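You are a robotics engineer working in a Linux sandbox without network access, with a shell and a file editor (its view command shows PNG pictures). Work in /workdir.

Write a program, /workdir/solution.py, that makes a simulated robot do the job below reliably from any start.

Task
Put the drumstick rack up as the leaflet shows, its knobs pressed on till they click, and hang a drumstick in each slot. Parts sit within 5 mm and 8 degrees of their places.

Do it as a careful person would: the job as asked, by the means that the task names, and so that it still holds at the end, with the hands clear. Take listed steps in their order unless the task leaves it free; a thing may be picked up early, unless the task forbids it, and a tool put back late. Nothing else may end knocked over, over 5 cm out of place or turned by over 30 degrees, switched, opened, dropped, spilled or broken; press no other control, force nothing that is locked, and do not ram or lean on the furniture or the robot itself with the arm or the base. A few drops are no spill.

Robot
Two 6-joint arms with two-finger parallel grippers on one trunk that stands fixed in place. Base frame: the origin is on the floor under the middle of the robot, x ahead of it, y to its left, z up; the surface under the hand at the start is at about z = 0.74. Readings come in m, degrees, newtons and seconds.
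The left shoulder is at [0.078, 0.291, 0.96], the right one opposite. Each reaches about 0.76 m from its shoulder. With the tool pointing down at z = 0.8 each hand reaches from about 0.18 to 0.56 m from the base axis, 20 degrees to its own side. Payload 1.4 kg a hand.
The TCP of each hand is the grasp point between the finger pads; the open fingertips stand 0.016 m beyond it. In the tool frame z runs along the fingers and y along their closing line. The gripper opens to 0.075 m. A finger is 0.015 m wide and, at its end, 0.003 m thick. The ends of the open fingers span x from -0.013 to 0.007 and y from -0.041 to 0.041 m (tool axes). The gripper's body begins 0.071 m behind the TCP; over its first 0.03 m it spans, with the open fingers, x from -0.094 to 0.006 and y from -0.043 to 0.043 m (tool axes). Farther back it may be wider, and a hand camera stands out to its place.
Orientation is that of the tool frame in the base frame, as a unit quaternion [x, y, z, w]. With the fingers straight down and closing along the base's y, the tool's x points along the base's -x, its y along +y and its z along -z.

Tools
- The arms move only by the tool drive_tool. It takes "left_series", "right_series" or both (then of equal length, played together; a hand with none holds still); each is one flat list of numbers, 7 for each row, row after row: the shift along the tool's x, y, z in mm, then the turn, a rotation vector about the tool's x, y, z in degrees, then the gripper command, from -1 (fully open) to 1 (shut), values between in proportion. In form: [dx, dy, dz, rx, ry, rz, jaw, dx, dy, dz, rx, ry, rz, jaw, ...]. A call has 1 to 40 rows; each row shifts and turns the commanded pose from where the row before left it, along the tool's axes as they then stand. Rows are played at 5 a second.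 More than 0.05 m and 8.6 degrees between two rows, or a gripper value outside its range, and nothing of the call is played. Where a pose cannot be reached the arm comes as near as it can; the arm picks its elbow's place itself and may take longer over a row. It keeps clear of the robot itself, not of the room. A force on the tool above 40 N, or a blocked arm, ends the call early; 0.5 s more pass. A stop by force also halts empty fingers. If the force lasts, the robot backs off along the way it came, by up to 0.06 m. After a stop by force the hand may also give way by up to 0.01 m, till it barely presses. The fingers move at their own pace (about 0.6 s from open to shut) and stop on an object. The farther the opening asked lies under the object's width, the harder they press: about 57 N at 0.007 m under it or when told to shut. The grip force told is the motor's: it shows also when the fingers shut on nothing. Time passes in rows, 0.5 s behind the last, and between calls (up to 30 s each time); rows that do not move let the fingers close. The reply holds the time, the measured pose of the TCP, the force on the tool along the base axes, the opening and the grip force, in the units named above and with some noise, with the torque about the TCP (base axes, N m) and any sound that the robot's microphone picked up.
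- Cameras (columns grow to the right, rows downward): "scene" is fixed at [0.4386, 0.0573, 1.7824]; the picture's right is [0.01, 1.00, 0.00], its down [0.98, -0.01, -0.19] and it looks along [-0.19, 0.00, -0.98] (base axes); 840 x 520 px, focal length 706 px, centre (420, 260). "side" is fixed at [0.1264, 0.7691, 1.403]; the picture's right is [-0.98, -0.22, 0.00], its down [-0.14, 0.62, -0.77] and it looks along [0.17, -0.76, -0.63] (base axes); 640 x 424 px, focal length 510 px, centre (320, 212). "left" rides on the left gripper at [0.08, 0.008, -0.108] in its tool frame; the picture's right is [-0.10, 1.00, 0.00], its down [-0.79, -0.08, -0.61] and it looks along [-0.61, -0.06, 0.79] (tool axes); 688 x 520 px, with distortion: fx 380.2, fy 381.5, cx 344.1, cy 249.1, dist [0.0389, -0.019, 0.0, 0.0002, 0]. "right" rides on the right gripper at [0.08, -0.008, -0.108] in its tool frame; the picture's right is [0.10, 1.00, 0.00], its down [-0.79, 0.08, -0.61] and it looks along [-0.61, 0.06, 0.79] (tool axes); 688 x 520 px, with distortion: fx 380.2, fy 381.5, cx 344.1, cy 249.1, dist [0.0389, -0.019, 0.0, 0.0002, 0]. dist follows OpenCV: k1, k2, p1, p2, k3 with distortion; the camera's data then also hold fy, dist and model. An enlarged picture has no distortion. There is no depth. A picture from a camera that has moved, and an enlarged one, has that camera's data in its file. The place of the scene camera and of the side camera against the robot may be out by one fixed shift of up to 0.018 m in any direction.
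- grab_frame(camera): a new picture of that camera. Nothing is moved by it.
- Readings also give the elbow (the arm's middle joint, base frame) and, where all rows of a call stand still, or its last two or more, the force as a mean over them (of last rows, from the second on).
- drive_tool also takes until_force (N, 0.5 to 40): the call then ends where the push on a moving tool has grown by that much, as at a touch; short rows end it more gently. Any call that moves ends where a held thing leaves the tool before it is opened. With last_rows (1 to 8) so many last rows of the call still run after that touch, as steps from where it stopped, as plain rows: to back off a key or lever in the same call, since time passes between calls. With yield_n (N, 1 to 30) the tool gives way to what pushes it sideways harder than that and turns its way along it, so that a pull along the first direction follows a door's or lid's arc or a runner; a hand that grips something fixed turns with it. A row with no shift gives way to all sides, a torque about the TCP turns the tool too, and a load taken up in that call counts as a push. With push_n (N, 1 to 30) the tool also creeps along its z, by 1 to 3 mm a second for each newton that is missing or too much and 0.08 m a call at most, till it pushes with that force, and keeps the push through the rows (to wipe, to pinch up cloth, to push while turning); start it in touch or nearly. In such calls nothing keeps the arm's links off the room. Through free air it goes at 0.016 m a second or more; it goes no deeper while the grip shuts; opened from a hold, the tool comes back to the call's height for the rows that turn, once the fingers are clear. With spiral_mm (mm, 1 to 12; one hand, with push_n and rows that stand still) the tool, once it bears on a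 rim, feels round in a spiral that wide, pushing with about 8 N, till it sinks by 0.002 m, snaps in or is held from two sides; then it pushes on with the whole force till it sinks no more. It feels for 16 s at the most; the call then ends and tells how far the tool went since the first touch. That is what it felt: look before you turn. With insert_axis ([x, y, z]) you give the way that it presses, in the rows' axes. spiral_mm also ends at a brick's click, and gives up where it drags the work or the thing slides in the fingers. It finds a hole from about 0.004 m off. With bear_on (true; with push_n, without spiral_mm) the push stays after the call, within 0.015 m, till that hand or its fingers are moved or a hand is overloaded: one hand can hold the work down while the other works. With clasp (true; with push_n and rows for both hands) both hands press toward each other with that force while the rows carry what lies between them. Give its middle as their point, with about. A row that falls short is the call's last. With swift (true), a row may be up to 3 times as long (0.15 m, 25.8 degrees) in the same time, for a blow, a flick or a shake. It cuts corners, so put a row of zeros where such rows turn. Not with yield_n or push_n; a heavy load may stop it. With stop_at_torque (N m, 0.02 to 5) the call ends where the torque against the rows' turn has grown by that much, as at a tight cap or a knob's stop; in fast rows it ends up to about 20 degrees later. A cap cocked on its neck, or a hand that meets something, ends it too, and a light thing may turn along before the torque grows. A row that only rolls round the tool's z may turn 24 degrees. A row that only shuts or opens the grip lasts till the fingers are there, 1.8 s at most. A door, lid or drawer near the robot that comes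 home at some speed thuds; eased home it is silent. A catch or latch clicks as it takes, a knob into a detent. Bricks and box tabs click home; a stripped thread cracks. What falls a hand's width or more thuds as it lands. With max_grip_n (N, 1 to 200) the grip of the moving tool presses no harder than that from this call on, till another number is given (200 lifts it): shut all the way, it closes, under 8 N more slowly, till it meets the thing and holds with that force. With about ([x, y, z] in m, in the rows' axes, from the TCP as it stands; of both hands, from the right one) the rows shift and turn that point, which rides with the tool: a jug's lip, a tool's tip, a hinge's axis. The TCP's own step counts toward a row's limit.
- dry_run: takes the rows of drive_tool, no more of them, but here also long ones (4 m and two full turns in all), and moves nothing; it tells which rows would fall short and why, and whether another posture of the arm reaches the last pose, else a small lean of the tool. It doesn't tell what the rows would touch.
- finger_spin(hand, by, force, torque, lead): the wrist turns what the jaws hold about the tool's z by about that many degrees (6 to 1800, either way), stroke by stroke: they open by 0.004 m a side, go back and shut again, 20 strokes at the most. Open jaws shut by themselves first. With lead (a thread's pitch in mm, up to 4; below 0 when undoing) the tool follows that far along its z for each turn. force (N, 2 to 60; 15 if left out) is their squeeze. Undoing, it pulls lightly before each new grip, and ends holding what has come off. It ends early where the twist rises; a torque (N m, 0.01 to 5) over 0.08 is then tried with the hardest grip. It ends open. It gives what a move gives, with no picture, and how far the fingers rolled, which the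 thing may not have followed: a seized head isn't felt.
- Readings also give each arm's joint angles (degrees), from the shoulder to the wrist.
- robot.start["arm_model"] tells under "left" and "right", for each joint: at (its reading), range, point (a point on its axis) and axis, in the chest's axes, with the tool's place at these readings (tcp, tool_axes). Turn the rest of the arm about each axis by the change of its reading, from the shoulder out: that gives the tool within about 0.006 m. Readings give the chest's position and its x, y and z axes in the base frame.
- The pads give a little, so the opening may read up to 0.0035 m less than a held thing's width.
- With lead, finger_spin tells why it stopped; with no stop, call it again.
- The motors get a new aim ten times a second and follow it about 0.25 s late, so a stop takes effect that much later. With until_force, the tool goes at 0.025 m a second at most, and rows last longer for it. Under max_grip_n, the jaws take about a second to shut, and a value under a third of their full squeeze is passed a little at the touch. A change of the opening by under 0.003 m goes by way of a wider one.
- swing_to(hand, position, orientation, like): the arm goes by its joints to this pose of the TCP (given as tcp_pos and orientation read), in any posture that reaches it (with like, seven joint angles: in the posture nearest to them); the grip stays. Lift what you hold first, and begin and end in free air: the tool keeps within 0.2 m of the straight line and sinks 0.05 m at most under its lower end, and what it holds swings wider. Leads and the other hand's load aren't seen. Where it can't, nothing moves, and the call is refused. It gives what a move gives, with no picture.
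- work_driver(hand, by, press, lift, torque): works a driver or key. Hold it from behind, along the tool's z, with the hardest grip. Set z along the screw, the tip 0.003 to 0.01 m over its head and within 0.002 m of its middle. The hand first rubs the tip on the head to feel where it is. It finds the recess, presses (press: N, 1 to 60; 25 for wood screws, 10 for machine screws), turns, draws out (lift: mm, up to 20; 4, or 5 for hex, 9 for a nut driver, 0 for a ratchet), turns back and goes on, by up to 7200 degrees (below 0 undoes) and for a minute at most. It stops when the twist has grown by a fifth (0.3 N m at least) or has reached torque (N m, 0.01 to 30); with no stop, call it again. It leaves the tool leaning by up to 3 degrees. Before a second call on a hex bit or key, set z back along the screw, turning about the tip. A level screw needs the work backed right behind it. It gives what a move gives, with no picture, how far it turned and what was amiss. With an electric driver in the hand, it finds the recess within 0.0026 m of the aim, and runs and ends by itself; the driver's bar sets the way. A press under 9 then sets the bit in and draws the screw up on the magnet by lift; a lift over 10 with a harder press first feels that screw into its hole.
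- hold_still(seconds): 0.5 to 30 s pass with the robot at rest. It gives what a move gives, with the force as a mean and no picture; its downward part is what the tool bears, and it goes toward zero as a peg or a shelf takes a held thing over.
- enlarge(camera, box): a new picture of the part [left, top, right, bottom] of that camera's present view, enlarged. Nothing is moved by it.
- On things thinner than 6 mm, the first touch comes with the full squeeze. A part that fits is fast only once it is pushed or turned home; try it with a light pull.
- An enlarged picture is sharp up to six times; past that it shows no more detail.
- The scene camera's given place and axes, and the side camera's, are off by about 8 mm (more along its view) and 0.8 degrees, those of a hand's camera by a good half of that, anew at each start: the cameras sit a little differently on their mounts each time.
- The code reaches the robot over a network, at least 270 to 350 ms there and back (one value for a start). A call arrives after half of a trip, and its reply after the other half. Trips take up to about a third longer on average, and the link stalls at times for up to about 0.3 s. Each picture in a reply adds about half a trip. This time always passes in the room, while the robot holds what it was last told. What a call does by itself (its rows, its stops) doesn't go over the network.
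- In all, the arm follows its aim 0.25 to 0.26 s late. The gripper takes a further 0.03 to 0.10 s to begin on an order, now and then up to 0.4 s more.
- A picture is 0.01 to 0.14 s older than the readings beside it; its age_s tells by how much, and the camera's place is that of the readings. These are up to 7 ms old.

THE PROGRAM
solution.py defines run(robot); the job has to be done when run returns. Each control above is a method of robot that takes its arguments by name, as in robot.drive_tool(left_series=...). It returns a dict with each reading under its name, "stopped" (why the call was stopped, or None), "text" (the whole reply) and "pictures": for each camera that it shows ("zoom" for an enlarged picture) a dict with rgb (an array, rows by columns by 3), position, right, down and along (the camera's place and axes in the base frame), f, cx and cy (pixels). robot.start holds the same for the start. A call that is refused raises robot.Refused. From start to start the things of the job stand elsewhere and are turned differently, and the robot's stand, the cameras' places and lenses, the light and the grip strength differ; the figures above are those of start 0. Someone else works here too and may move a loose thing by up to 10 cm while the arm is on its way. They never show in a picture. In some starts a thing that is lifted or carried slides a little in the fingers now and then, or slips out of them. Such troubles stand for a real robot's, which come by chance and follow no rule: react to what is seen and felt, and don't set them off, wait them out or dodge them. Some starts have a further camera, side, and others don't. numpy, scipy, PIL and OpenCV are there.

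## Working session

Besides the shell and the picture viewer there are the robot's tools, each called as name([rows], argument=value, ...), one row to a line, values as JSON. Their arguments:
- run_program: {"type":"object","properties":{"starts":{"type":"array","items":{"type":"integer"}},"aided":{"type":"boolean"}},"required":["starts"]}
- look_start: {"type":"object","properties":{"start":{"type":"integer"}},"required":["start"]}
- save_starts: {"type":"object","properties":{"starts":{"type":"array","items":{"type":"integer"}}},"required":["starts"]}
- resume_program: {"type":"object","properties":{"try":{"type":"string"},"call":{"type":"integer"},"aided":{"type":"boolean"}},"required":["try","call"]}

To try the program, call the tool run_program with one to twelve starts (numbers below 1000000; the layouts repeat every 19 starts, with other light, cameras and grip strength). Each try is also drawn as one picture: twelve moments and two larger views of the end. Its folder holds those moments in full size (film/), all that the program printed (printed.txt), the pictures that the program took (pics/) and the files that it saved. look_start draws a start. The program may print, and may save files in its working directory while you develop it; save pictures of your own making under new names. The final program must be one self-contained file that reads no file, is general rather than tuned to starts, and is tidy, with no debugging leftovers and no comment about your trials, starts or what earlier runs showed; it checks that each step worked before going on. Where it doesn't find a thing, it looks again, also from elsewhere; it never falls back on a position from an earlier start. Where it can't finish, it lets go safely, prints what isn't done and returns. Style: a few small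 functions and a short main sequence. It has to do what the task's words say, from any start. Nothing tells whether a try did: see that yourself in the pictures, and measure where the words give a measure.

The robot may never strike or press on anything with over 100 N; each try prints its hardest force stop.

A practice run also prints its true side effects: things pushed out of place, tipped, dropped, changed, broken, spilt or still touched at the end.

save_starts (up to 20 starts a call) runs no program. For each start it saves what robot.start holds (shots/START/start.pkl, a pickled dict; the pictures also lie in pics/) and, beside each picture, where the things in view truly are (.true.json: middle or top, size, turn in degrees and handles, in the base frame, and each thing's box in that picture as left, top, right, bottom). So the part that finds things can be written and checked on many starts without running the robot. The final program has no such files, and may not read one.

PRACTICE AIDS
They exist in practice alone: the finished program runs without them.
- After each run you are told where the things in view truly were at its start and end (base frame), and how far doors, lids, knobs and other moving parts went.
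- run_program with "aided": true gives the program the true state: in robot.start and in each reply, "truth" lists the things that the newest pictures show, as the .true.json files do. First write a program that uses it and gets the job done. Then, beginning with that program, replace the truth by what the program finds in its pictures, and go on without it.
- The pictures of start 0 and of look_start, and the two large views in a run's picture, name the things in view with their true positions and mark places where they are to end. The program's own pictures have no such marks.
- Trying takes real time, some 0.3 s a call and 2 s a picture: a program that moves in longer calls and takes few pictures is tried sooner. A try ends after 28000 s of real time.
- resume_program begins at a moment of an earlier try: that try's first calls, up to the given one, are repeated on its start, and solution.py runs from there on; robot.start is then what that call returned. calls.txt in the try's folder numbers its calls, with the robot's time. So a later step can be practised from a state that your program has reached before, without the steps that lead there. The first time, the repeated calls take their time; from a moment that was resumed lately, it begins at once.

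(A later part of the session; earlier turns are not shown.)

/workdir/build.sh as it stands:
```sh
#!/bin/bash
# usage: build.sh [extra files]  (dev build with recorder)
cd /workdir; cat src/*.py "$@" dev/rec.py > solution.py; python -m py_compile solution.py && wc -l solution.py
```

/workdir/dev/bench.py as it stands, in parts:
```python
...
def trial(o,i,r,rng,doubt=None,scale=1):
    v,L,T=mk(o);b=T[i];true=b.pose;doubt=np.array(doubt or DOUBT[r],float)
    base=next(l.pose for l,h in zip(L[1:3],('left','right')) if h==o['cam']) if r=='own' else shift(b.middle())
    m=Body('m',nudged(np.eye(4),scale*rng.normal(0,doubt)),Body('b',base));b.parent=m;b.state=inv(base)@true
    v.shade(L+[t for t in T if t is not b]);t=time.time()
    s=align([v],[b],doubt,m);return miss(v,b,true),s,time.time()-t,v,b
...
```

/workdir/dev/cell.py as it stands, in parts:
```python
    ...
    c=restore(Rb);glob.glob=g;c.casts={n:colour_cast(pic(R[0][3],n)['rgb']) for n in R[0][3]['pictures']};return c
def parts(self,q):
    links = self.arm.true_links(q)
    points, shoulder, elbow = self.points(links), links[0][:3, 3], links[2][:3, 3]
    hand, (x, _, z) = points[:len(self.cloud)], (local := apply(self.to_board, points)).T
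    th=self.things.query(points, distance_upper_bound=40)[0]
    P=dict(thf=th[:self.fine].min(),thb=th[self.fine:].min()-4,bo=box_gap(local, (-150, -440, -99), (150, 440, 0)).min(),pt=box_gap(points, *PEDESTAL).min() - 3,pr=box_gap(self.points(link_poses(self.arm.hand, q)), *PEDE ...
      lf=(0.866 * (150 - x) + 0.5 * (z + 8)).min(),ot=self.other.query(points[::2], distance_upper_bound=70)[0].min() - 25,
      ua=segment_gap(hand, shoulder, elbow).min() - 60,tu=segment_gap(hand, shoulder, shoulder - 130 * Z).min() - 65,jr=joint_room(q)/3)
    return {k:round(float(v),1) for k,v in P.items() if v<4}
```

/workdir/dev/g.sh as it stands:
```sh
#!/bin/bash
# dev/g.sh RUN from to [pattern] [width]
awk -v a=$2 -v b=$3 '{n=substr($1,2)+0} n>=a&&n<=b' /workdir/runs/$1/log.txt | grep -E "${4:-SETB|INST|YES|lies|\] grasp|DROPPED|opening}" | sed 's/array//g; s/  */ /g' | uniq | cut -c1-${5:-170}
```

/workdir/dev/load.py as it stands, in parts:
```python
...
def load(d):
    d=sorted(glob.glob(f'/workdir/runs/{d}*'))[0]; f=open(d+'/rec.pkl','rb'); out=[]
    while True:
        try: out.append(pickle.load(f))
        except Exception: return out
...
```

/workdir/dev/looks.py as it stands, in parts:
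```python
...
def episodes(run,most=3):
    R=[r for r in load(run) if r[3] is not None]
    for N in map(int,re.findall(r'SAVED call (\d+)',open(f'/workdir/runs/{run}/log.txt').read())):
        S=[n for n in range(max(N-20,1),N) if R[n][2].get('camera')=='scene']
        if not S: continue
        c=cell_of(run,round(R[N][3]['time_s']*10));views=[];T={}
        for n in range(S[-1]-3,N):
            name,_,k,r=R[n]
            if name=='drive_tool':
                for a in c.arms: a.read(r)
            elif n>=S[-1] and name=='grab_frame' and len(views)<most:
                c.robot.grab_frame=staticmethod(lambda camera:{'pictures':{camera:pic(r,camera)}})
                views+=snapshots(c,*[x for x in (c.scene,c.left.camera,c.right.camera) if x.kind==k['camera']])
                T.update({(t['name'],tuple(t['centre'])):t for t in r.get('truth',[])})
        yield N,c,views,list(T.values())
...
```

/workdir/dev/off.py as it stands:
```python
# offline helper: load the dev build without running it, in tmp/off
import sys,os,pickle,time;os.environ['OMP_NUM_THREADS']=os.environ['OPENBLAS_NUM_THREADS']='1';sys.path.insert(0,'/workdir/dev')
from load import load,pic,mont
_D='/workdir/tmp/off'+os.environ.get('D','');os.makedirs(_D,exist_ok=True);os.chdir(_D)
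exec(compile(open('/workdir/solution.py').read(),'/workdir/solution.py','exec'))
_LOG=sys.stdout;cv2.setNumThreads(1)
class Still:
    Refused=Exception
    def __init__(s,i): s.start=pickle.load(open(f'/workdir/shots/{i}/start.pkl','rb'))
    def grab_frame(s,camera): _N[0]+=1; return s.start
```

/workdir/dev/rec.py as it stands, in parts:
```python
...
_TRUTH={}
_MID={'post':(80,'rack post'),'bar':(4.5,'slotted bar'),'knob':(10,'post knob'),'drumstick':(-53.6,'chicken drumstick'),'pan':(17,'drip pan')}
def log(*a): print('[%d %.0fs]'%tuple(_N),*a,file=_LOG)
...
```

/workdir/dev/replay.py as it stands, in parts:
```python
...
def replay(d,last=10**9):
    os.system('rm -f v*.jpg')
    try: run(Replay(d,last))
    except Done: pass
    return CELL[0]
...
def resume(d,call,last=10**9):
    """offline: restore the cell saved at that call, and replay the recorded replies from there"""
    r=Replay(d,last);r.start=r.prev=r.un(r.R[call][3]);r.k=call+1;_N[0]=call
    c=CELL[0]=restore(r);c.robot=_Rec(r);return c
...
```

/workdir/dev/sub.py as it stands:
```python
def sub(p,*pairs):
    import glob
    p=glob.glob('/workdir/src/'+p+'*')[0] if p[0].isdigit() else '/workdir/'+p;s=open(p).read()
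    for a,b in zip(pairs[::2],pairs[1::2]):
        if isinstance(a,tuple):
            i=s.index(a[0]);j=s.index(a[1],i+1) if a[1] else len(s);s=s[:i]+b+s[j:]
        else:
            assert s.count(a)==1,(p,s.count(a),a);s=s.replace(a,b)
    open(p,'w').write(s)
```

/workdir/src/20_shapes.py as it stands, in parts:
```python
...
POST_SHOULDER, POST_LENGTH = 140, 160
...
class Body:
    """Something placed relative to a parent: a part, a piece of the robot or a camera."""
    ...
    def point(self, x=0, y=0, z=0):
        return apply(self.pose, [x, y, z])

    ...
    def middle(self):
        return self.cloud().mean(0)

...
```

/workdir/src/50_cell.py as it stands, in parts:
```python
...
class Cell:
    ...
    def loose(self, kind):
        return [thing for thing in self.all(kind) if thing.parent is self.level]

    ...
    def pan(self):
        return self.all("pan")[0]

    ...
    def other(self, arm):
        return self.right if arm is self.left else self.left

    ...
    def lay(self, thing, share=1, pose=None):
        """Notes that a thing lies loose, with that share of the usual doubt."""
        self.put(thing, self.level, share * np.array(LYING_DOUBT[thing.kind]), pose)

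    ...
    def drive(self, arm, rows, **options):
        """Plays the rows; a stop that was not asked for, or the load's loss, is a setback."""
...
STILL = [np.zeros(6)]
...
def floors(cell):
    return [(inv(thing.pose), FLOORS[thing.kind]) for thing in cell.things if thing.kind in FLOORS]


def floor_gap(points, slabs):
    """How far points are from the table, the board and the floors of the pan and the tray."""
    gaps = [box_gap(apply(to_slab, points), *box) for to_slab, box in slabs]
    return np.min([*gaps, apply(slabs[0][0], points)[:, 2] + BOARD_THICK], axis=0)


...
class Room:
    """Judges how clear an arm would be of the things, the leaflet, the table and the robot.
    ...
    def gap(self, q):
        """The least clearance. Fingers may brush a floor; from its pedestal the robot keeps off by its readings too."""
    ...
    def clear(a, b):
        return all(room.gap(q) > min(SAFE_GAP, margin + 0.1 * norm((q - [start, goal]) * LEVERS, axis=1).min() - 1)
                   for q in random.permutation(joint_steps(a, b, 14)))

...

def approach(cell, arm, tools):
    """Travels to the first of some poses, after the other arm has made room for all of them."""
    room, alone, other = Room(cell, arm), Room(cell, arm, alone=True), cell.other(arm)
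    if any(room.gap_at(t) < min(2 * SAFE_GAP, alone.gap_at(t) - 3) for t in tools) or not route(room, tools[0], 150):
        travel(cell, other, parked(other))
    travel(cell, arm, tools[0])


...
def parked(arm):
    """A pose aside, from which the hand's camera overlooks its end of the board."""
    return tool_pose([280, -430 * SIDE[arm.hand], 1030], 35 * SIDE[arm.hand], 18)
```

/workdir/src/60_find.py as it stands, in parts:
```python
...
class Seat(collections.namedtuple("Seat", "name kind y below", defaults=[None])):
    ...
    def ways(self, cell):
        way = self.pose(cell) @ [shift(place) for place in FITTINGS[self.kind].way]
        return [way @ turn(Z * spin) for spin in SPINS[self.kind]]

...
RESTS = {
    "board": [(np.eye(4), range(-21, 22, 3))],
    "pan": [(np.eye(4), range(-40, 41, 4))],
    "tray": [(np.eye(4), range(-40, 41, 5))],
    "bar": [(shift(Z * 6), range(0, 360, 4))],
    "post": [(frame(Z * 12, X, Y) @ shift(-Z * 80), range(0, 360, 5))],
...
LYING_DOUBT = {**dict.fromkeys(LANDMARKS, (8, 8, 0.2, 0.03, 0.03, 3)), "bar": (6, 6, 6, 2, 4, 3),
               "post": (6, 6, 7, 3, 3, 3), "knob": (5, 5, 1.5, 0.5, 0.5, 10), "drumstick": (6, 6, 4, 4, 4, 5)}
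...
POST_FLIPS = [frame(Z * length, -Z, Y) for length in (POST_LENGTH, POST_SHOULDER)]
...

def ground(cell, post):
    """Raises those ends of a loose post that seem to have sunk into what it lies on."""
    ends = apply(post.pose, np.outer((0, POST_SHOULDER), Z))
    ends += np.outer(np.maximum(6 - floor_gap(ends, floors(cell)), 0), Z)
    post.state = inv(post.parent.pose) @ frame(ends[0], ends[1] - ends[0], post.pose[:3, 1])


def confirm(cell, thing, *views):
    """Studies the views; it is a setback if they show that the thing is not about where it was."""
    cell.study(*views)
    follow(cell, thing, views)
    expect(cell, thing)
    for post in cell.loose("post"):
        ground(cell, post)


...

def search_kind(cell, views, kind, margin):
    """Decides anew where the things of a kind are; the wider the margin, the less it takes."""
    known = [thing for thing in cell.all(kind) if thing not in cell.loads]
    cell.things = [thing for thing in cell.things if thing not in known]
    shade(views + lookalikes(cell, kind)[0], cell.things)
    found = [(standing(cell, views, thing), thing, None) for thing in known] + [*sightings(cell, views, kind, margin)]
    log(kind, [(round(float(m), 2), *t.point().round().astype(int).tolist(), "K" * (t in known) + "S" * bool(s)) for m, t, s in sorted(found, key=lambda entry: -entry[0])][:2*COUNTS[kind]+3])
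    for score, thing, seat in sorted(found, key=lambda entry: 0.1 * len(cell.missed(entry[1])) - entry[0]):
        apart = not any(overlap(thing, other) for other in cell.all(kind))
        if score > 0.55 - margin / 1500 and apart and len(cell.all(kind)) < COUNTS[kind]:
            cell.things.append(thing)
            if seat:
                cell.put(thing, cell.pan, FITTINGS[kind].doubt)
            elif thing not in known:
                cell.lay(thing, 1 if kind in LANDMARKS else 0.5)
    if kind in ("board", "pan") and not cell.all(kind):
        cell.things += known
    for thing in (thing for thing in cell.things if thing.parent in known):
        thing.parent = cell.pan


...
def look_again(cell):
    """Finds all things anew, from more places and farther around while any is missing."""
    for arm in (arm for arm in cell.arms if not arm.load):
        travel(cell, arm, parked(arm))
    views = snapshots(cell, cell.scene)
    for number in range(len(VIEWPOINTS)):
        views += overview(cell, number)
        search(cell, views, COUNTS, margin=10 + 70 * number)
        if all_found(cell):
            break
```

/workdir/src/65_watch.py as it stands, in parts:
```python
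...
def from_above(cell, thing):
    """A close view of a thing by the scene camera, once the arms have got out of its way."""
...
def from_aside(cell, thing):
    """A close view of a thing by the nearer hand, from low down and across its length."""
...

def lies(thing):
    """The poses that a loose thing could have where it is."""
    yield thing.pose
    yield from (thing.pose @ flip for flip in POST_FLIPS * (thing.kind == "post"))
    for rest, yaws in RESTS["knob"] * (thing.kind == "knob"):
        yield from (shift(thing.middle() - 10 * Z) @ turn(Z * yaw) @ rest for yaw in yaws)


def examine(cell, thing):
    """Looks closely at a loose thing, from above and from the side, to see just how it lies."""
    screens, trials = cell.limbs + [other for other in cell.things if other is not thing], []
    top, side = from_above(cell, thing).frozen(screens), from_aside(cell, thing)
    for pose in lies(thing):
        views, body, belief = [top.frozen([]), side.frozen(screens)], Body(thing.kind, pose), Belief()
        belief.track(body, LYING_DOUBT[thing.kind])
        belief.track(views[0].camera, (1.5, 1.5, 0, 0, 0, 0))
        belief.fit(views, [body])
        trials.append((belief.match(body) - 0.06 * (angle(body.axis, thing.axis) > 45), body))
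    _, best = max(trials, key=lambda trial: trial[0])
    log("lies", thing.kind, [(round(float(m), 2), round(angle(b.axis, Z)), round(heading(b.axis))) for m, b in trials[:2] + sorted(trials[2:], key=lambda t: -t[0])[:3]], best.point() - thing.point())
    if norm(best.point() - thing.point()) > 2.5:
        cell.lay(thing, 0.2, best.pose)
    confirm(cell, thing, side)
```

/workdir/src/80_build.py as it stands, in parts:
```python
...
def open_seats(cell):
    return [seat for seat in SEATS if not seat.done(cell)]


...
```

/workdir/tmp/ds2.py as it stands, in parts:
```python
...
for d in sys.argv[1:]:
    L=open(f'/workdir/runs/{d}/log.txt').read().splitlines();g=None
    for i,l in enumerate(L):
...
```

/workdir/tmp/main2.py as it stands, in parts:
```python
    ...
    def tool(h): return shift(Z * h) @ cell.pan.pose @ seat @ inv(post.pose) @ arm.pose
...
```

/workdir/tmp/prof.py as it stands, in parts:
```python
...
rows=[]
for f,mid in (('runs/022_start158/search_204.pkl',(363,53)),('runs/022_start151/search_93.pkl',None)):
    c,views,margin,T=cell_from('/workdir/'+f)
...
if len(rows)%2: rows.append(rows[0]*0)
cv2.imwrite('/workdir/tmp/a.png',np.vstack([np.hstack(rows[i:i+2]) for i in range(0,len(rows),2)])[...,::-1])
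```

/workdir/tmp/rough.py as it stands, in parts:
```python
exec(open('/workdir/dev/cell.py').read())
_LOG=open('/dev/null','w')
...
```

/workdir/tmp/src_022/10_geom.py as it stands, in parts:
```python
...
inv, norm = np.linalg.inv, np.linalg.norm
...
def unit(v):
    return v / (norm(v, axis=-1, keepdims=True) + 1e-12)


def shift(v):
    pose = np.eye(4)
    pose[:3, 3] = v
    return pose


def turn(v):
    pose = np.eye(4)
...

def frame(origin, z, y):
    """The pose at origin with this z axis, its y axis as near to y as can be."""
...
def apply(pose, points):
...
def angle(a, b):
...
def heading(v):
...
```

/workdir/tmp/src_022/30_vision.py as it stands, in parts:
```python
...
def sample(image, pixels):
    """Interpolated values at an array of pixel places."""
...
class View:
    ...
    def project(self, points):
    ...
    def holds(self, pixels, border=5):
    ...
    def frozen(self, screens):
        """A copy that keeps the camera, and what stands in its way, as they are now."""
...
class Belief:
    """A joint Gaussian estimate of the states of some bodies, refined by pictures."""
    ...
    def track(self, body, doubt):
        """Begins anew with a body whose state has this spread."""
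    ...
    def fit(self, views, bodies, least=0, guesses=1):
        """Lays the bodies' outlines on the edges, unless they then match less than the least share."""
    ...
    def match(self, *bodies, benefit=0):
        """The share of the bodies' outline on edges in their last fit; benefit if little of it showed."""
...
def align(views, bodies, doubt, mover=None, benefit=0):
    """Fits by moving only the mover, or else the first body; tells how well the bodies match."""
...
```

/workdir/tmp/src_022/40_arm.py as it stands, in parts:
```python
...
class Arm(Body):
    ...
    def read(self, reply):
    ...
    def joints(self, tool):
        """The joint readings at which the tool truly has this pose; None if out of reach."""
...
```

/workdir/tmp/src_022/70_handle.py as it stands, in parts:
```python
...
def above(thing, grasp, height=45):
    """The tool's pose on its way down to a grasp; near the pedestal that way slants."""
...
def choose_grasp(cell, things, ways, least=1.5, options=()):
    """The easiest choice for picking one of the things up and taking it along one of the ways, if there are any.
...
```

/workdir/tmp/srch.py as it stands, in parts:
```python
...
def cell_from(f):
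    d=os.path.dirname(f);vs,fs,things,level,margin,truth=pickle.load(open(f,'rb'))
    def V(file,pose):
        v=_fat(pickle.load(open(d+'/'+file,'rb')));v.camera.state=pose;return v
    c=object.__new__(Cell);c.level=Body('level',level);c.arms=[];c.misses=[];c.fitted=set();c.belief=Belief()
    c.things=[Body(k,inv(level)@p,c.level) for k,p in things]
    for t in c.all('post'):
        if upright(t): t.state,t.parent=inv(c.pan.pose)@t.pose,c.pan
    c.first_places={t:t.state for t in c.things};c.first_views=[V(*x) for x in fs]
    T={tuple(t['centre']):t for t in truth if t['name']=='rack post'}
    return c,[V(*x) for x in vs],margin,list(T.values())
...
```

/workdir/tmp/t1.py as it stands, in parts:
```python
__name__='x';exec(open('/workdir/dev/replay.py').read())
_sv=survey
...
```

```bash
cd /workdir && dev/g.sh 022_start151 153 230 'SAVED|SETB|DROPPED|lies|\] grasp [0-9]|watch' 175 | head -30; cat > tmp/r1.py <<'EOF'
__name__='x';exec(open('/workdir/dev/replay.py').read());src=open('/workdir/dev/cell.py').read();exec(src[src.index('def parts'):])
c=resume('022_start151',154,160)
_route=route
def route(room,tool,attempts=600):
    t=time.time();p=_route(room,tool,attempts);g=room.arm.joints(tool)
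    print('route',room.arm.hand,attempts,bool(p),room.arm.point(),room.arm.q,tool[:3,3],g,round(room.gap(room.arm.q),1),round(room.gap(g),1),parts(room,room.arm.q),g is not None and parts(room,g),round(time.time()-t,1));return p
try: _install(c,open_seats(c)[0])
except (Done,Setback) as e: print(repr(e))
EOF
python tmp/r1.py | cut -c1-260 | sed 's/drum:[0-9.]* //g' | grep -v ' err '
```

```text
[154 477s] SAVED call 154
[156 485s] watch left from [-133.31 0. 149.09]
[160 503s] lies post [(0.6, 90, -129), (0.58, 90, 51)] [-10.86 -13.6 7.49]
[160 503s] grasp 8.736 ('left', 'post', ([461.91, 80. , 764.71])) (([ 0., 0., 99.]), 12, 16, 0, -5, 12.5, 0, 0, 0)
[160 503s] SETBACK no clear way for the arm
[170 577s] SAVED call 170
[171 577s] watch left from [-112.64 95. 135.23]
[174 584s] lies post [(0.63, 90, -129), (0.48, 90, 51)] [ 0.35 -0.2 2.3 ]
[174 584s] SETBACK the post is not where it should be
[182 621s] SAVED call 182
[183 621s] watch left from [-112.64 95. 135.23]
[186 628s] lies post [(0.63, 92, -129), (0.5, 88, 51)] [ 0.08 -0.38 3.61]
[186 628s] SETBACK the post is not where it should be
[194 665s] SAVED call 194
[195 665s] watch left from [-112.64 95. 135.23]
[198 672s] lies post [(0.64, 92, -129), (0.51, 88, 51)] [-0.07 -0.28 1.81]
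[198 672s] SETBACK the post is not where it should be
[206 711s] SAVED call 206
[207 711s] watch left from [-112.64 95. 135.23]
[210 717s] lies post [(0.64, 89, -129), (0.5, 88, 51)] [1.05 0.27 5.28]
[210 717s] SETBACK the post is not where it should be
[218 757s] SAVED call 218
[219 757s] watch left from [-112.64 95. 135.23]
[222 763s] lies post [(0.64, 90, -129), (0.47, 88, 51)] [0.48 0.16 1.95]
[222 763s] SETBACK the post is not where it should be
[154 0s] restored /workdir/runs/022_start151/cell_4767.pkl
route left 600 True [532.24 183.58 897.87] [ 11.62  52.06  48.38  82.5   96.63 114.56] [ 280.  430. 1030.] [-30.21  -4.55  97.03  81.02  76.23 -66.16] 21.2 101.7 {'jr': 1.1} {'jr': 2.3} 0.4
[156 485s]   study ['scene'] pan:0.59 tray:0.40 bar:0.89 post:0.72 post:0.58 L[-0.1, -0.0, -0.1] R[0.0, -0.0, -0.1] 0.2s
route left 150 True [ 277.95  431.39 1030.83] [-30.36  -4.72  96.95  81.15  76.6  -65.91] [408.88  33.81 823.23] [ 39.42  37.97  90.39  36.19 103.91  35.74] 101.8 19.6 {'jr': 2.3} {} 1.7
[156 485s] watch left from [-133.31    0.    149.09]
route left 600 True [ 277.95  431.39 1030.83] [-30.36  -4.72  96.95  81.15  76.6  -65.91] [408.88  33.81 823.23] [ 39.42  37.97  90.39  36.19 103.91  35.74] 101.8 19.6 {'jr': 2.3} {} 1.7
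[159 503s]   study ['left'] boar:0.88 pan:0.87 tray:0.44 post:0.21 post:0.06 L[0.0, 0.6, -0.8] R[0.0, 0.0, -0.1] 0.2s
[160 503s] lies post [(0.47, 89, -129), (0.58, 90, 51), (0.47, 91, 51)] [ -99.65 -123.44    8.12]
[160 503s]   study ['left'] boar:0.91 pan:0.97 post:0.38 L[-0.1, -0.0, 0.0] R[0.0, -0.0, 0.0] 0.1s
[160 503s] grasp 6.8346650322506 ('left', 'post', array([373.12, -29.83, 765.67])) (array([ 0.,  0., 99.]), 12, 16, 0, -5, 12.5, 0, 0, 0)
route right 600 False [378.65 168.43 893.08] [ 69.49  46.73  96.31 -35.91 150.74  14.06] [ 280. -430. 1030.] [-32.3   -3.35  96.13  81.66  71.47 -68.21] 17.0 102.0 {} {'jr': 2.1} 11.1
Setback('no clear way for the arm')
```

```bash
cd /workdir && cat > tmp/e1.py <<'EOF'
exec(open('/workdir/dev/sub.py').read())
sub('50','''def approach(cell, arm, tools):''','''def park(cell, arm):
    """Takes an arm aside; the other one goes first if it may be in the way."""
    for each in [arm] if route(Room(cell, arm), parked(arm), 200) else [cell.other(arm), arm]:
        travel(cell, each, parked(each))


def approach(cell, arm, tools):''',
'''    room, alone, other = Room(cell, arm), Room(cell, arm, alone=True), cell.other(arm)
''','''    room, alone = Room(cell, arm), Room(cell, arm, alone=True)
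''','''        travel(cell, other, parked(other))
''','''        park(cell, cell.other(arm))
''')
sub('60','''        travel(cell, arm, parked(arm))
''','''        park(cell, arm)
''',('def ground(cell, post):','def confirm'),'''def ground(cell):
    """Raises those ends of loose posts that seem to have sunk into what they lie on."""
    for post in cell.loose("post"):
        ends = apply(post.pose, np.outer((0, POST_SHOULDER), Z))
        ends += np.outer(np.maximum(6 - floor_gap(ends, floors(cell)), 0), Z)
        post.state = inv(post.parent.pose) @ frame(ends[0], ends[1] - ends[0], post.pose[:3, 1])


''','''    for post in cell.loose("post"):
        ground(cell, post)
''','''    ground(cell)
''','''        search_kind(cell, views, kind, margin)


def overview''','''        search_kind(cell, views, kind, margin)
    ground(cell)


def overview''')
sub('65','''            travel(cell, arm, parked(arm))
''','''            park(cell, arm)
''',('def examine(cell, thing):',None),'''def likeliest_lie(thing, poses, top, side):
    """Fits a thing's shape to two views from each of some poses; its present direction has a head start."""
    trials = []
    for pose in poses:
        views, body, belief = [top.frozen([]), side], Body(thing.kind, pose), Belief()
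        belief.track(body, LYING_DOUBT[thing.kind])
        belief.track(views[0].camera, (1.5, 1.5, 0, 0, 0, 0))
        belief.fit(views, [body])
        trials.append((belief.match(body) - 0.06 * (angle(body.axis, thing.axis) > 45), body))
    log("lies", thing.kind, [(round(float(m), 2), round(angle(b.axis, Z)), round(heading(b.axis)), *(b.middle() - thing.middle()).round().astype(int).tolist()) for m, b in trials[:2] + sorted(trials[2:], key=lambda t: -t[0])[:2]])
    return max(trials, key=lambda trial: trial[0])[1]


def examine(cell, thing):
    """Looks closely at a loose thing, from above and from the side, to see just how it lies."""
    screens, best = cell.limbs + [other for other in cell.things if other is not thing], thing
    top, side = from_above(cell, thing).frozen(screens), from_aside(cell, thing)
    for _ in range(2 if thing.kind == "post" else 1):
        best = likeliest_lie(thing, lies(best), top, side.frozen(screens))
    if norm(best.point() - thing.point()) > 2.5:
        cell.lay(thing, 0.2, best.pose)
    confirm(cell, thing, side)
''')
sub('80','''            travel(cell, arm, parked(arm))
''','''            park(cell, arm)
''')
EOF
python tmp/e1.py && ./build.sh; cat > tmp/r2.py <<'EOF'
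# replay the examine step after each save in these runs, and compare with the truth
__name__='x';exec(open('/workdir/dev/replay.py').read())
import re
_LOG=open(os.devnull,'w');_log=log;L=[]
def log(*a):
    if a[0]=='lies': L.append([x[0] for x in a[2]])
def travel(cell,arm,tool): cell.drive(arm,STILL)
def park(cell,arm): pass
def watch(*a): pass
for d in sys.argv[1:]:
    text=open(f'/workdir/runs/{d}/log.txt').read();R=load(d)
    for call in map(int,re.findall(r'SAVED call (\d+)',text)):
        c=resume(d,call,call+9);L.clear()
        E=[(n,k,r) for nm,n,k,r in R if nm=='enlarge' and call<n<call+9]
        if len(E)<2 or E[0][1]['camera']!='scene' or not c.loose('post'): continue
        box=np.reshape(E[0][1]['box'],(2,2)).mean(0)
        t=min(c.loose('post'),key=lambda t:norm(c.wide[c.scene].project(t.middle())[0]-box));a=t.axis
        try: examine(c,t);res='ok'
        except (Done,Setback) as e: res=repr(e)
        T=min((x for x in E[1][2]['truth']+E[0][2]['truth'] if x['name']=='rack post'),key=lambda x:norm(np.array(x['centre'])*1000-t.point(0,0,80)),default=None)
        P=[x for x in E[1][2]['truth']+E[0][2]['truth'] if x['name']=='drip pan'];off=(c.pan.point(0,0,17)-np.array(P[0]['centre'])*1000) if P else 0
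        ch=choose_grasp(c,[t],open_seats(c)[0].ways(c))
        print(d[9:],call,L,'%.2f'%c.belief.match(t),res,'FLIP'*int(a@t.axis<0),T and (t.point(0,0,80)-np.array(T['centre'])*1000-off).round().astype(int).tolist(),'tilt',T and T.get('tilt'),round(angle(t.axis,Z)),'ease %.1f'%ch.ease,flush=True)
EOF
(python tmp/r2.py 022_start15{0,1,2,3,4} > tmp/s1.txt 2>&1 & D=2 python tmp/r2.py 022_start15{5,6,7,8,9} > tmp/s2.txt 2>&1; wait); cat tmp/s1.txt tmp/s2.txt | sed 's/, /,/g; s/0\././g'
```

```text
2002 solution.py
150 24 [[.74,.55,.62],[.75,.55,.62]] .62 ok  [0,-1,0] tilt 90 90 ease 12.6
150 50 [[.77,.53,.62],[.77,.57,.65]] .64 ok  [0,-1,0] tilt 90 90 ease 9.0
150 87 [[.69,.49,.56],[.7,.51,.6]] .72 ok  [0,1,0] tilt 90 90 ease 4.1
150 119 [[.77,.67,.61],[.78,.68,.65]] .76 ok  [0,-1,0] tilt 90 90 ease 4.3
150 151 [[.79,.63,.58],[.78,.64,.64]] .72 ok  [0,0,0] tilt 90 90 ease 4.1
150 222 [[.7,.75,.58],[.76,.7,.76]] .86 ok  [-19,-2,0] tilt 90 90 ease 5.6
150 241 [[.81,.6,.7],[.81,.62,.7]] .84 ok  [1,0,0] tilt 90 90 ease .8
150 272 [[.71,.53,.57],[.66,.61,.62]] .63 ok  [-3,20,0] tilt 90 90 ease 2.6
150 285 [[.71,.59,.57],[.77,.56,.54]] .81 ok  [-6,3,5] tilt 90 90 ease 3.5
150 304 [[.76,.56,.64],[.71,.59,.64]] .87 ok  [0,1,0] tilt 90 90 ease 1.6
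151 24 [[.39,.37,.4],[.39,.46,.58]] .58 ok  [-6,-84,-3] tilt 90 87 ease 12.6
151 60 [[.67,.5,.61],[.67,.5,.61]] .62 ok  [1,0,0] tilt 90 90 ease 8.0
151 94 [[.64,.44,.56],[.64,.45,.56]] .39 ok  [0,0,-1] tilt 98 98 ease 2.1
151 154 [[.48,.58,.47],[.58,.47,.61]] .36 ok  [-13,-14,0] tilt 90 90 ease 6.8
151 170 [[.61,.47,.65],[.64,.57,.63]] .34 ok FLIP [0,0,0] tilt 90 90 ease 6.8
151 182 [[.59,.48,.63],[.63,.57,.63]] .32 ok  [-13,-15,0] tilt 90 90 ease 7.0
151 194 [[.64,.49,.64],[.64,.49,.64]] .27 ok  [-13,-15,0] tilt 90 90 ease 6.8
151 206 [[.64,.5,.63],[.63,.48,.64]] .33 ok FLIP [0,0,0] tilt 90 90 ease 6.8
151 218 [[.63,.49,.64],[.64,.57,.64]] .34 ok FLIP [0,0,0] tilt 90 90 ease 6.8
152 24 [[.65,.54,.55],[.66,.6,.45]] .66 ok  [0,-17,-10] tilt 90 90 ease 6.0
152 52 [[.78,.55,.66],[.78,.55,.66]] .59 ok  [2,0,0] tilt 90 89 ease 12.6
152 89 [[.82,.62,.64],[.82,.62,.64]] .59 ok  [2,-1,0] tilt 90 90 ease 12.6
152 130 [[.72,.53,.62],[.72,.54,.62]] .52 ok  [0,0,-1] tilt 98 98 ease 2.9
152 163 [[.82,.69,.65],[.82,.69,.71]] .79 ok  [0,-2,0] tilt 90 90 ease 4.1
152 190 [[.84,.71,.77],[.85,.71,.77]] .79 ok  [0,-1,0] tilt 90 90 ease 4.1
152 225 [[.84,.65,.71],[.8,.63,.7]] .78 ok  [-1,-1,0] tilt 90 90 ease 4.1
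152 250 [[.66,.58,.52],[.66,.57,.52]] .54 ok  [-6,-1,0] tilt 90 90 ease 5.6
152 263 [[.68,.57,.5],[.67,.58,.56]] .45 ok  [-5,-1,0] tilt 90 90 ease 5.6
153 22 [[.79,.58,.67],[.79,.58,.67]] .64 ok  [1,-1,0] tilt 90 90 ease 12.6
153 50 [[.75,.53,.64],[.75,.53,.64]] .57 ok  [1,-1,0] tilt 90 90 ease 12.6
153 75 [[.89,.69,.75],[.89,.69,.75]] .92 ok  [1,0,0] tilt 90 90 ease 1.3
153 134 [[.81,.64,.65],[.81,.65,.73]] .71 ok  [-2,-4,3] tilt 96 93 ease 12.1
153 152 [[.82,.66,.76],[.82,.66,.76]] .75 ok  [0,-1,0] tilt 96 96 ease 8.1
153 180 [[.88,.68,.78],[.87,.68,.79]] .81 ok  [0,0,0] tilt 90 90 ease 2.8
153 227 [[.82,.65,.68],[.79,.62,.67]] .71 ok  [0,0,0] tilt 90 90 ease 5.6
154 24 [[.82,.62,.64],[.81,.62,.63]] .56 ok  [1,0,0] tilt 90 90 ease 12.6
154 51 [[.82,.61,.65],[.82,.61,.65]] .58 ok  [0,0,0] tilt 90 90 ease 11.4
154 76 [[.88,.66,.75],[.88,.67,.75]] .78 ok  [0,0,0] tilt 90 90 ease 6.7
154 137 [[.89,.66,.77],[.89,.67,.77]] .80 ok  [-1,0,0] tilt 90 90 ease 6.0
154 158 [[.88,.67,.77],[.88,.67,.77]] .77 ok  [0,0,0] tilt 90 90 ease 6.0
154 210 [[.75,.56,.71],[.75,.56,.71]] .63 ok  [-3,-19,3] tilt 99 81 ease 1.7
154 253 [[.68,.52,.55],[.68,.51,.55]] .51 ok  [0,0,1] tilt 72 73 ease 12.5
155 24 [[.83,.63,.65],[.83,.63,.66]] .63 ok  [0,0,0] tilt 90 90 ease 12.6
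155 54 [[.79,.57,.68],[.79,.57,.68]] .64 ok  [0,0,0] tilt 90 90 ease 12.6
155 84 [[.67,.47,.59],[.67,.47,.58]] .46 ok  [0,0,-1] tilt 99 99 ease 4.0
155 123 [[.73,.48,.62],[.73,.49,.62]] .57 ok  [-1,0,0] tilt 98 98 ease 2.0
155 155 [[.82,.61,.74],[.82,.61,.74]] .84 ok  [0,-1,0] tilt 90 90 ease 6.0
155 197 [[.82,.61,.74],[.82,.63,.74]] .79 ok  [0,1,0] tilt 90 90 ease 3.6
155 246 [[.76,.61,.68],[.77,.62,.68]] .78 ok  [0,1,0] tilt 90 90 ease 6.0
155 278 [[.79,.63,.65],[.79,.64,.65]] .74 ok  [0,-1,0] tilt 90 90 ease 6.0
155 312 [[.66,.64,.54],[.78,.64,.55]] .78 ok  [0,-1,0] tilt 90 90 ease 6.0
156 24 [[.76,.54,.65],[.76,.54,.65]] .59 ok  [1,-1,0] tilt 90 90 ease 12.6
156 47 [[.76,.53,.65],[.76,.54,.64]] .60 ok  [1,-1,0] tilt 90 90 ease 12.6
156 82 [[.74,.53,.62],[.74,.53,.62]] .55 ok  [1,0,0] tilt 90 90 ease 12.6
156 126 [[.67,.46,.56],[.66,.45,.56]] .41 ok  [0,-1,0] tilt 99 99 ease 3.6
156 157 [[.68,.52,.52],[.68,.53,.52]] .75 ok  [1,-1,0] tilt 90 90 ease 5.6
156 211 [[.79,.56,.7],[.8,.57,.7]] .58 ok  [1,0,0] tilt 97 97 ease 8.5
156 250 [[.71,.51,.54],[.71,.51,.54]] .36 ok  [1,0,-2] tilt 84 86 ease 2.9
157 24 [[.77,.55,.65],[.77,.55,.64]] .60 ok  [0,-1,0] tilt 90 90 ease 12.6
157 54 [[.79,.58,.67],[.79,.58,.67]] .64 ok  [0,-1,0] tilt 90 90 ease 1.9
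157 91 [[.66,.48,.57],[.66,.48,.57]] .43 ok  [-1,0,-1] tilt 98 98 ease 1.7
157 150 [[.72,.57,.64],[.72,.57,.64]] .53 ok  [0,0,-1] tilt 98 98 ease 1.9
157 183 [[.6,.44,.48],[.6,.45,.47]] .68 ok  [-1,0,0] tilt 90 90 ease 6.0
157 234 [[.7,.52,.61],[.7,.52,.61]] .78 ok  [-1,0,0] tilt 90 90 ease 6.0
157 290 [[.58,.63,.5],[.63,.58,.67]] .63 ok  [-4,-20,-1] tilt 91 90 ease 12.3
158 22 [[.76,.57,.64],[.76,.57,.64]] .61 ok  [1,0,-1] tilt 90 90 ease 12.6
158 53 [[.75,.53,.61],[.75,.55,.61]] .66 ok  [1,0,0] tilt 90 90 ease 12.6
158 88 [[.6,.4,.49],[.59,.4,.49]] .42 ok  [2,1,0] tilt 97 97 ease 3.5
158 142 [[.74,.6,.67],[.75,.6,.65]] .83 ok  [3,-4,4] tilt 90 90 ease 8.6
158 182 [[.46,.47,.44],[.43,.45,.47]] .37 ok  [243,-91,-24] tilt 96 90 ease .0
159 24 [[.82,.63,.64],[.82,.62,.64]] .59 ok  [2,-1,0] tilt 90 90 ease 12.6
159 58 [[.8,.6,.62],[.8,.59,.62]] .56 ok  [2,-1,0] tilt 90 90 ease 1.9
159 92 [[.67,.51,.55],[.68,.52,.55]] .64 ok  [0,0,-1] tilt 91 91 ease 11.9
159 131 [[.73,.53,.72],[.73,.53,.71]] .54 ok  [-12,-15,2] tilt 97 83 ease 6.4
159 166 [[.76,.54,.73],[.76,.54,.73]] .67 ok  [-10,-17,3] tilt 97 83 ease 8.1
159 204 [[.8,.59,.76],[.79,.59,.76]] .74 ok  [-8,-18,3] tilt 98 83 ease 12.5
```

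```bash
cd /workdir && cat > tmp/r3.py <<'EOF'
import sys;args=sys.argv[1:];sys.argv[1:]=[]
exec(open('/workdir/tmp/r2.py').read())
rows=[];_ll=likeliest_lie;K={}
def likeliest_lie(thing,poses,top,side):
    K['v']=[top,side];K['b']=_ll(thing,poses,top,side);return K['b']
for a in args:
    d,call=a.split('/');d='022_start'+d;call=int(call);c=resume(d,call,call+9);R=load(d)
    E=[(n,k,r) for nm,n,k,r in R if nm=='enlarge' and call<n<call+9];box=np.reshape(E[0][1]['box'],(2,2)).mean(0)
    t=min(c.loose('post'),key=lambda t:norm(c.wide[c.scene].project(t.middle())[0]-box))
    examine(c,t);t=K['b'];row=[]
    for v in K['v']:
        u=unit(np.cross(t.axis,t.middle()-v.camera.point()))
        g=t.point()+np.arange(-35,185,.25)[None,:,None]*t.axis+np.arange(-16,16,.25)[:,None,None]*u
        px,d=v.project(g);im=sample(v.rgb,px)*v.holds(px)[...,None]*(1-.5*(sample(v.depths,px)<d-8))[...,None]
        im=np.clip(im,0,255).astype('u1').copy()
        for y in (40,88): im[y,140:700:8]=(255,0,0)
        for y in (48,80): im[y,700:780:8]=(255,0,0)
        cv2.putText(im,a,(4,16),0,.5,(255,0,255),1);row.append(im)
    rows.append(np.hstack(row))
cv2.imwrite('/workdir/tmp/a.png',np.vstack(rows)[...,::-1])
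EOF
python tmp/r3.py 159/131 159/166 159/204 154/210 157/290 150/222 151/170 151/182 152/250
```

```text
(no output)
```

View /workdir/tmp/a.png

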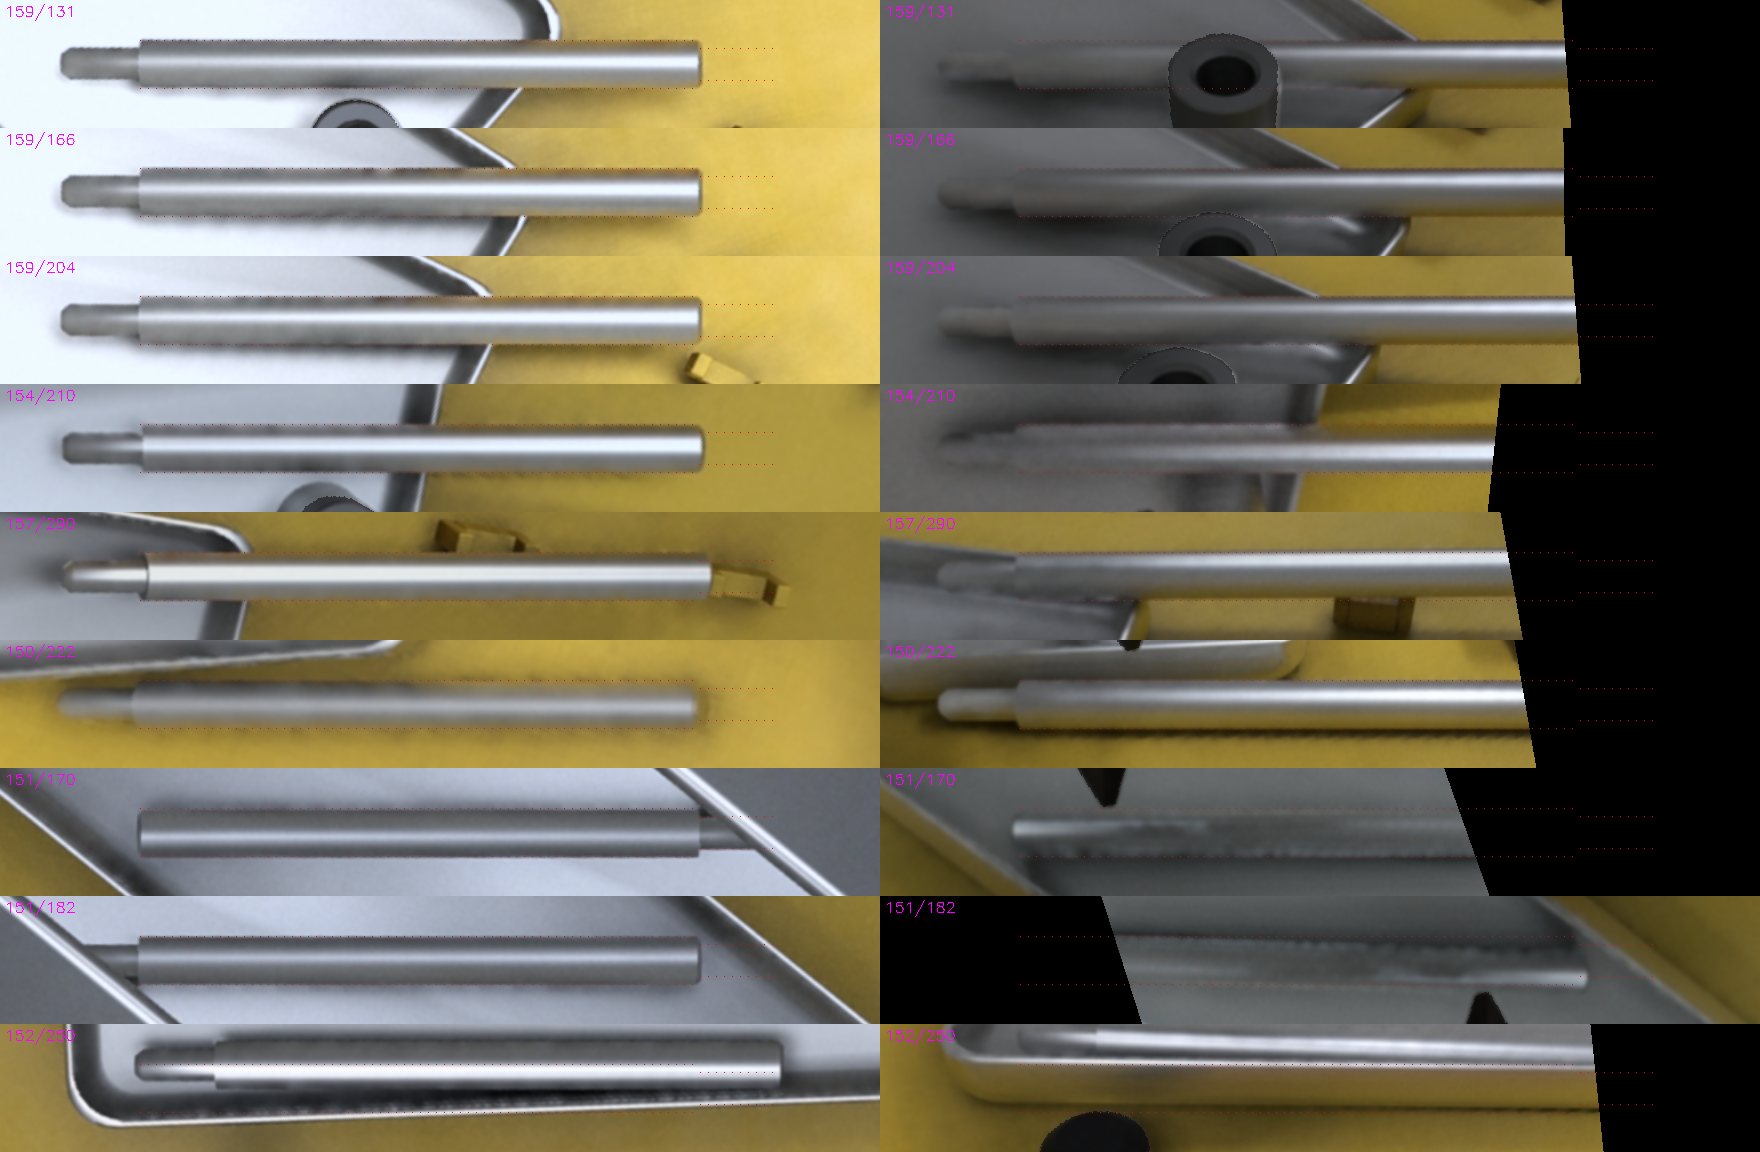

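```bash
cd /workdir && cat > tmp/e1.py <<'EOF'
exec(open('/workdir/dev/sub.py').read())
sub('65','''    """Fits a thing's shape to two views from each of some poses; its present direction has a head start."""
    trials = []
''','''    """Fits a thing's shape to two views from each of some poses; its present direction has a head start.

    A post is judged from above alone, since from the side it mirrors what it lies on.
    """
    trials, (judges, head_start) = [], (1, 0.03) if thing.kind == "post" else (2, 0.06)
''','''        belief.fit(views, [body])
        trials.append((belief.match(body) - 0.06 * (angle(body.axis, thing.axis) > 45), body))
''','''        belief.fit(views[:judges], [body])
        trials.append((belief.match(body) - head_start * (angle(body.axis, thing.axis) > 45), body))
        belief.fit(views[judges:], [body])
''')
EOF
python tmp/e1.py && ./build.sh; (python tmp/r2.py 022_start15{0,1,2,3,4} > tmp/s1.txt 2>&1 & D=2 python tmp/r2.py 022_start15{5,6,7,8,9} > tmp/s2.txt 2>&1; wait); cat tmp/s1.txt tmp/s2.txt | wc -l; cat tmp/s1.txt tmp/s2.txt | sed 's/, /,/g; s/0\././g' | grep -vE 'ok  \[-?[012],-?[012],-?[01]\]'
```

```text
2006 solution.py
76
150 87 [[.67,.47,.57],[.66,.47,.55]] .55 ok  [0,1,5] tilt 90 94 ease 4.6
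150 119 [[.82,.68,.68],[.81,.7,.68]] .56 ok  [0,0,5] tilt 90 94 ease 5.6
150 151 [[.81,.68,.74],[.79,.7,.68]] .56 ok  [0,0,6] tilt 90 94 ease 5.9
150 222 [[.62,.75,.55],[.77,.59,.66]] .85 ok FLIP [1,1,0] tilt 90 90 ease .0
150 285 [[.77,.73,.76],[.75,.62,.52]] .83 ok  [-7,-3,6] tilt 90 90 ease 2.8
151 24 [[.0,-.03,-.03],[.0,-.03,-.03]] .40 ok  [12,-88,0] tilt 90 86 ease 12.5
151 60 [[.7,.56,.68],[.71,.57,.68]] .54 ok  [-5,0,0] tilt 90 90 ease 8.6
151 154 [[.73,.88,.74],[.88,.71,.88]] .40 ok FLIP [-1,0,0] tilt 90 90 ease 6.9
151 170 [[.85,.66,.87],[.87,.71,.85]] .33 ok FLIP [-1,0,1] tilt 90 89 ease 8.5
151 182 [[.84,.66,.86],[.87,.7,.86]] .34 ok FLIP [-1,0,1] tilt 90 90 ease 7.9
151 194 [[.86,.67,.87],[.87,.71,.85]] .36 ok FLIP [-1,0,1] tilt 90 90 ease 7.9
151 206 [[.84,.68,.86],[.87,.7,.84]] .34 ok FLIP [-1,0,1] tilt 90 89 ease 8.1
151 218 [[.84,.65,.86],[.87,.71,.85]] .33 ok FLIP [0,0,1] tilt 90 90 ease 7.8
152 24 [[.0,-.03,-.03],[.0,-.03,-.03]] .66 ok  [0,-17,-10] tilt 90 90 ease 6.0
152 250 [[.74,.67,.63],[.74,.67,.64]] .55 ok  [-6,-1,0] tilt 90 90 ease 5.6
152 263 [[.71,.69,.63],[.72,.68,.61]] .54 ok  [-6,-1,0] tilt 90 90 ease 5.6
153 134 [[.87,.73,.76],[.87,.75,.77]] .71 ok  [-2,-4,3] tilt 96 93 ease 12.1
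154 210 [[.81,.65,.9],[.89,.69,.81]] .59 ok FLIP [0,0,0] tilt 99 99 ease 3.7
156 250 [[.93,.67,.79],[.94,.66,.78]] .36 ok  [1,0,-2] tilt 84 86 ease 2.9
157 290 [[.56,.74,.55],[.74,.56,.69]] .59 ok FLIP [0,0,-1] tilt 91 90 ease 12.3
158 182 [[.59,.59,.56],[.57,.59,.56]] .43 ok FLIP [233,-72,-24] tilt 96 90 ease .0
159 131 [[.83,.65,.92],[.93,.75,.83]] .50 ok FLIP [1,0,0] tilt 97 97 ease 2.3
159 166 [[.79,.59,.87],[.86,.7,.79]] .61 ok FLIP [1,0,0] tilt 97 97 ease 12.3
159 204 [[.81,.63,.89],[.89,.73,.81]] .66 ok FLIP [0,0,0] tilt 98 97 ease 12.1
```

```bash
cd /workdir && cat > tmp/e1.py <<'EOF'
exec(open('/workdir/dev/sub.py').read())
sub('65',('def lies(thing):',None),'''def lies(thing, top):
    """The poses that a loose thing could have where it is; which end of a post is which shows from above."""
    poses = [thing.pose]
    for _ in range(2 * (thing.kind == "post")):
        posts = [Body("post", poses[0] @ flip) for flip in (np.eye(4), *POST_FLIPS)]
        scores = [align([top], [post], (6, 6, 2, 1, 1, 3)) + 0.015 * post.axis @ thing.axis for post in posts]
        log("lies", "ends", [(round(float(score), 2),) for score in scores])
        poses = [posts[np.argmax(scores)].pose]
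    for rest, yaws in RESTS["knob"] * (thing.kind == "knob"):
        poses += [shift(thing.middle() - 10 * Z) @ turn(Z * yaw) @ rest for yaw in yaws]
    return poses


def examine(cell, thing):
    """Looks closely at a loose thing, from above and from the side, to see just how it lies."""
    screens, trials = cell.limbs + [other for other in cell.things if other is not thing], []
    top, side = from_above(cell, thing).frozen(screens), from_aside(cell, thing)
    for pose in lies(thing, top):
        views, body, belief = [top.frozen([]), side.frozen(screens)], Body(thing.kind, pose), Belief()
        belief.track(body, LYING_DOUBT[thing.kind])
        belief.track(views[0].camera, (1.5, 1.5, 0, 0, 0, 0))
        belief.fit(views, [body])
        trials.append((belief.match(body) - 0.06 * (angle(body.axis, thing.axis) > 45), body))
    _, best = max(trials, key=lambda trial: trial[0])
    log("lies", thing.kind, [(round(float(m), 2), round(angle(b.axis, Z)), round(heading(b.axis))) for m, b in trials[:2] + sorted(trials[2:], key=lambda t: -t[0])[:3]], best.point() - thing.point())
    if norm(best.point() - thing.point()) > 2.5:
        cell.lay(thing, 0.2, best.pose)
    confirm(cell, thing, side)
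''')
sub('tmp/r3.py',('rows=[];_ll','for a in args'),'''rows=[];_cf=confirm;_li=lies;K={}
def lies(t,top): K['v']=[top];return _li(t,top)
def confirm(c,t,side): K['v'].append(side);K['b']=t;_cf(c,t,side)
''')
EOF
python tmp/e1.py && ./build.sh; (python tmp/r2.py 022_start15{0,1,2,3,4} > tmp/s1.txt 2>&1 & D=2 python tmp/r2.py 022_start15{5,6,7,8,9} > tmp/s2.txt 2>&1; wait); cat tmp/s1.txt tmp/s2.txt | wc -l; cat tmp/s1.txt tmp/s2.txt | sed 's/, /,/g; s/0\././g' | grep -vE 'ok  \[-?[012],-?[012],-?[01]\]'; python tmp/r3.py 150/87 150/222 150/241 151/60 152/250 153/75 157/54 159/58
```

```text
2000 solution.py
76
150 222 [[.64,.73,.58],[.73,.64,.66],[.75]] .84 ok FLIP [0,0,0] tilt 90 90 ease 1.1
150 272 [[.66,.62,.64],[.61,.61,.64],[.67]] .79 ok FLIP [-4,-20,0] tilt 90 90 ease 1.7
150 285 [[.78,.72,.76],[.78,.71,.79],[.67]] .74 ok FLIP [-7,-16,6] tilt 90 90 ease 3.5
150 304 [[.67,.65,.64],[.66,.65,.63],[.76]] .78 ok  [-8,-4,7] tilt 90 90 ease 2.3
151 24 [[.01,-.01,-.01],[.01,-.01,-.01],[.39]] .39 ok  [6,-79,-5] tilt 90 87 ease 12.5
151 60 [[.72,.57,.7],[.73,.57,.7],[.63]] .54 ok  [-6,0,0] tilt 90 90 ease 8.1
151 154 [[.74,.89,.75],[.89,.74,.88],[.57]] .37 ok FLIP [0,1,0] tilt 90 90 ease 6.8
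151 170 [[.86,.69,.88],[.88,.73,.87],[.64]] .34 ok FLIP [0,0,0] tilt 90 90 ease 6.8
151 182 [[.86,.67,.88],[.88,.73,.87],[.63]] .33 ok FLIP [-1,0,1] tilt 90 90 ease 7.7
151 194 [[.87,.68,.87],[.88,.72,.87],[.64]] .35 ok FLIP [0,0,1] tilt 90 90 ease 7.6
151 206 [[.86,.69,.87],[.87,.73,.86],[.63]] .34 ok FLIP [0,0,1] tilt 90 90 ease 7.8
151 218 [[.86,.67,.87],[.87,.72,.86],[.64]] .34 ok FLIP [0,0,0] tilt 90 90 ease 6.8
152 24 [[.01,-.01,-.01],[.01,-.01,-.01],[.65]] .66 ok  [0,-15,-10] tilt 90 90 ease 6.0
152 225 [[.8,.78,.8],[.81,.77,.79],[.78]] .73 ok  [-3,1,0] tilt 90 90 ease 4.1
152 250 [[.73,.68,.66],[.72,.68,.62],[.67]] .54 ok  [-6,1,0] tilt 90 90 ease 5.6
152 263 [[.77,.68,.65],[.78,.68,.66],[.66]] .54 ok  [-6,-1,0] tilt 90 90 ease 5.6
153 134 [[.87,.75,.76],[.87,.75,.76],[.64]] .60 ok  [-18,-3,2] tilt 96 96 ease 12.1
154 210 [[.82,.67,.9],[.9,.69,.83],[.71]] .58 ok FLIP [0,0,0] tilt 99 99 ease 3.8
155 155 [[.76,.7,.72],[.75,.7,.73],[.68]] .68 ok  [1,-9,0] tilt 90 90 ease 6.0
156 157 [[.59,.58,.47],[.59,.58,.62],[.55]] .72 ok FLIP [1,18,0] tilt 90 90 ease 5.6
156 250 [[.96,.68,.79],[.96,.68,.78],[.71]] .36 ok  [1,0,-2] tilt 84 86 ease 2.9
157 290 [[.58,.75,.56],[.75,.56,.69],[.63]] .59 ok FLIP [0,0,-1] tilt 91 90 ease 12.3
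158 182 [[.59,.59,.58],[.59,.64,.58],[.46]] .43 ok FLIP [233,-72,-24] tilt 96 90 ease .0
159 131 [[.85,.71,.94],[.94,.75,.85],[.71]] .51 ok FLIP [1,0,0] tilt 97 97 ease 2.2
159 166 [[.81,.61,.88],[.89,.71,.81],[.73]] .62 ok FLIP [1,0,0] tilt 97 97 ease 12.3
159 204 [[.83,.65,.91],[.91,.74,.83],[.76]] .66 ok FLIP [0,0,0] tilt 98 97 ease 12.1
```

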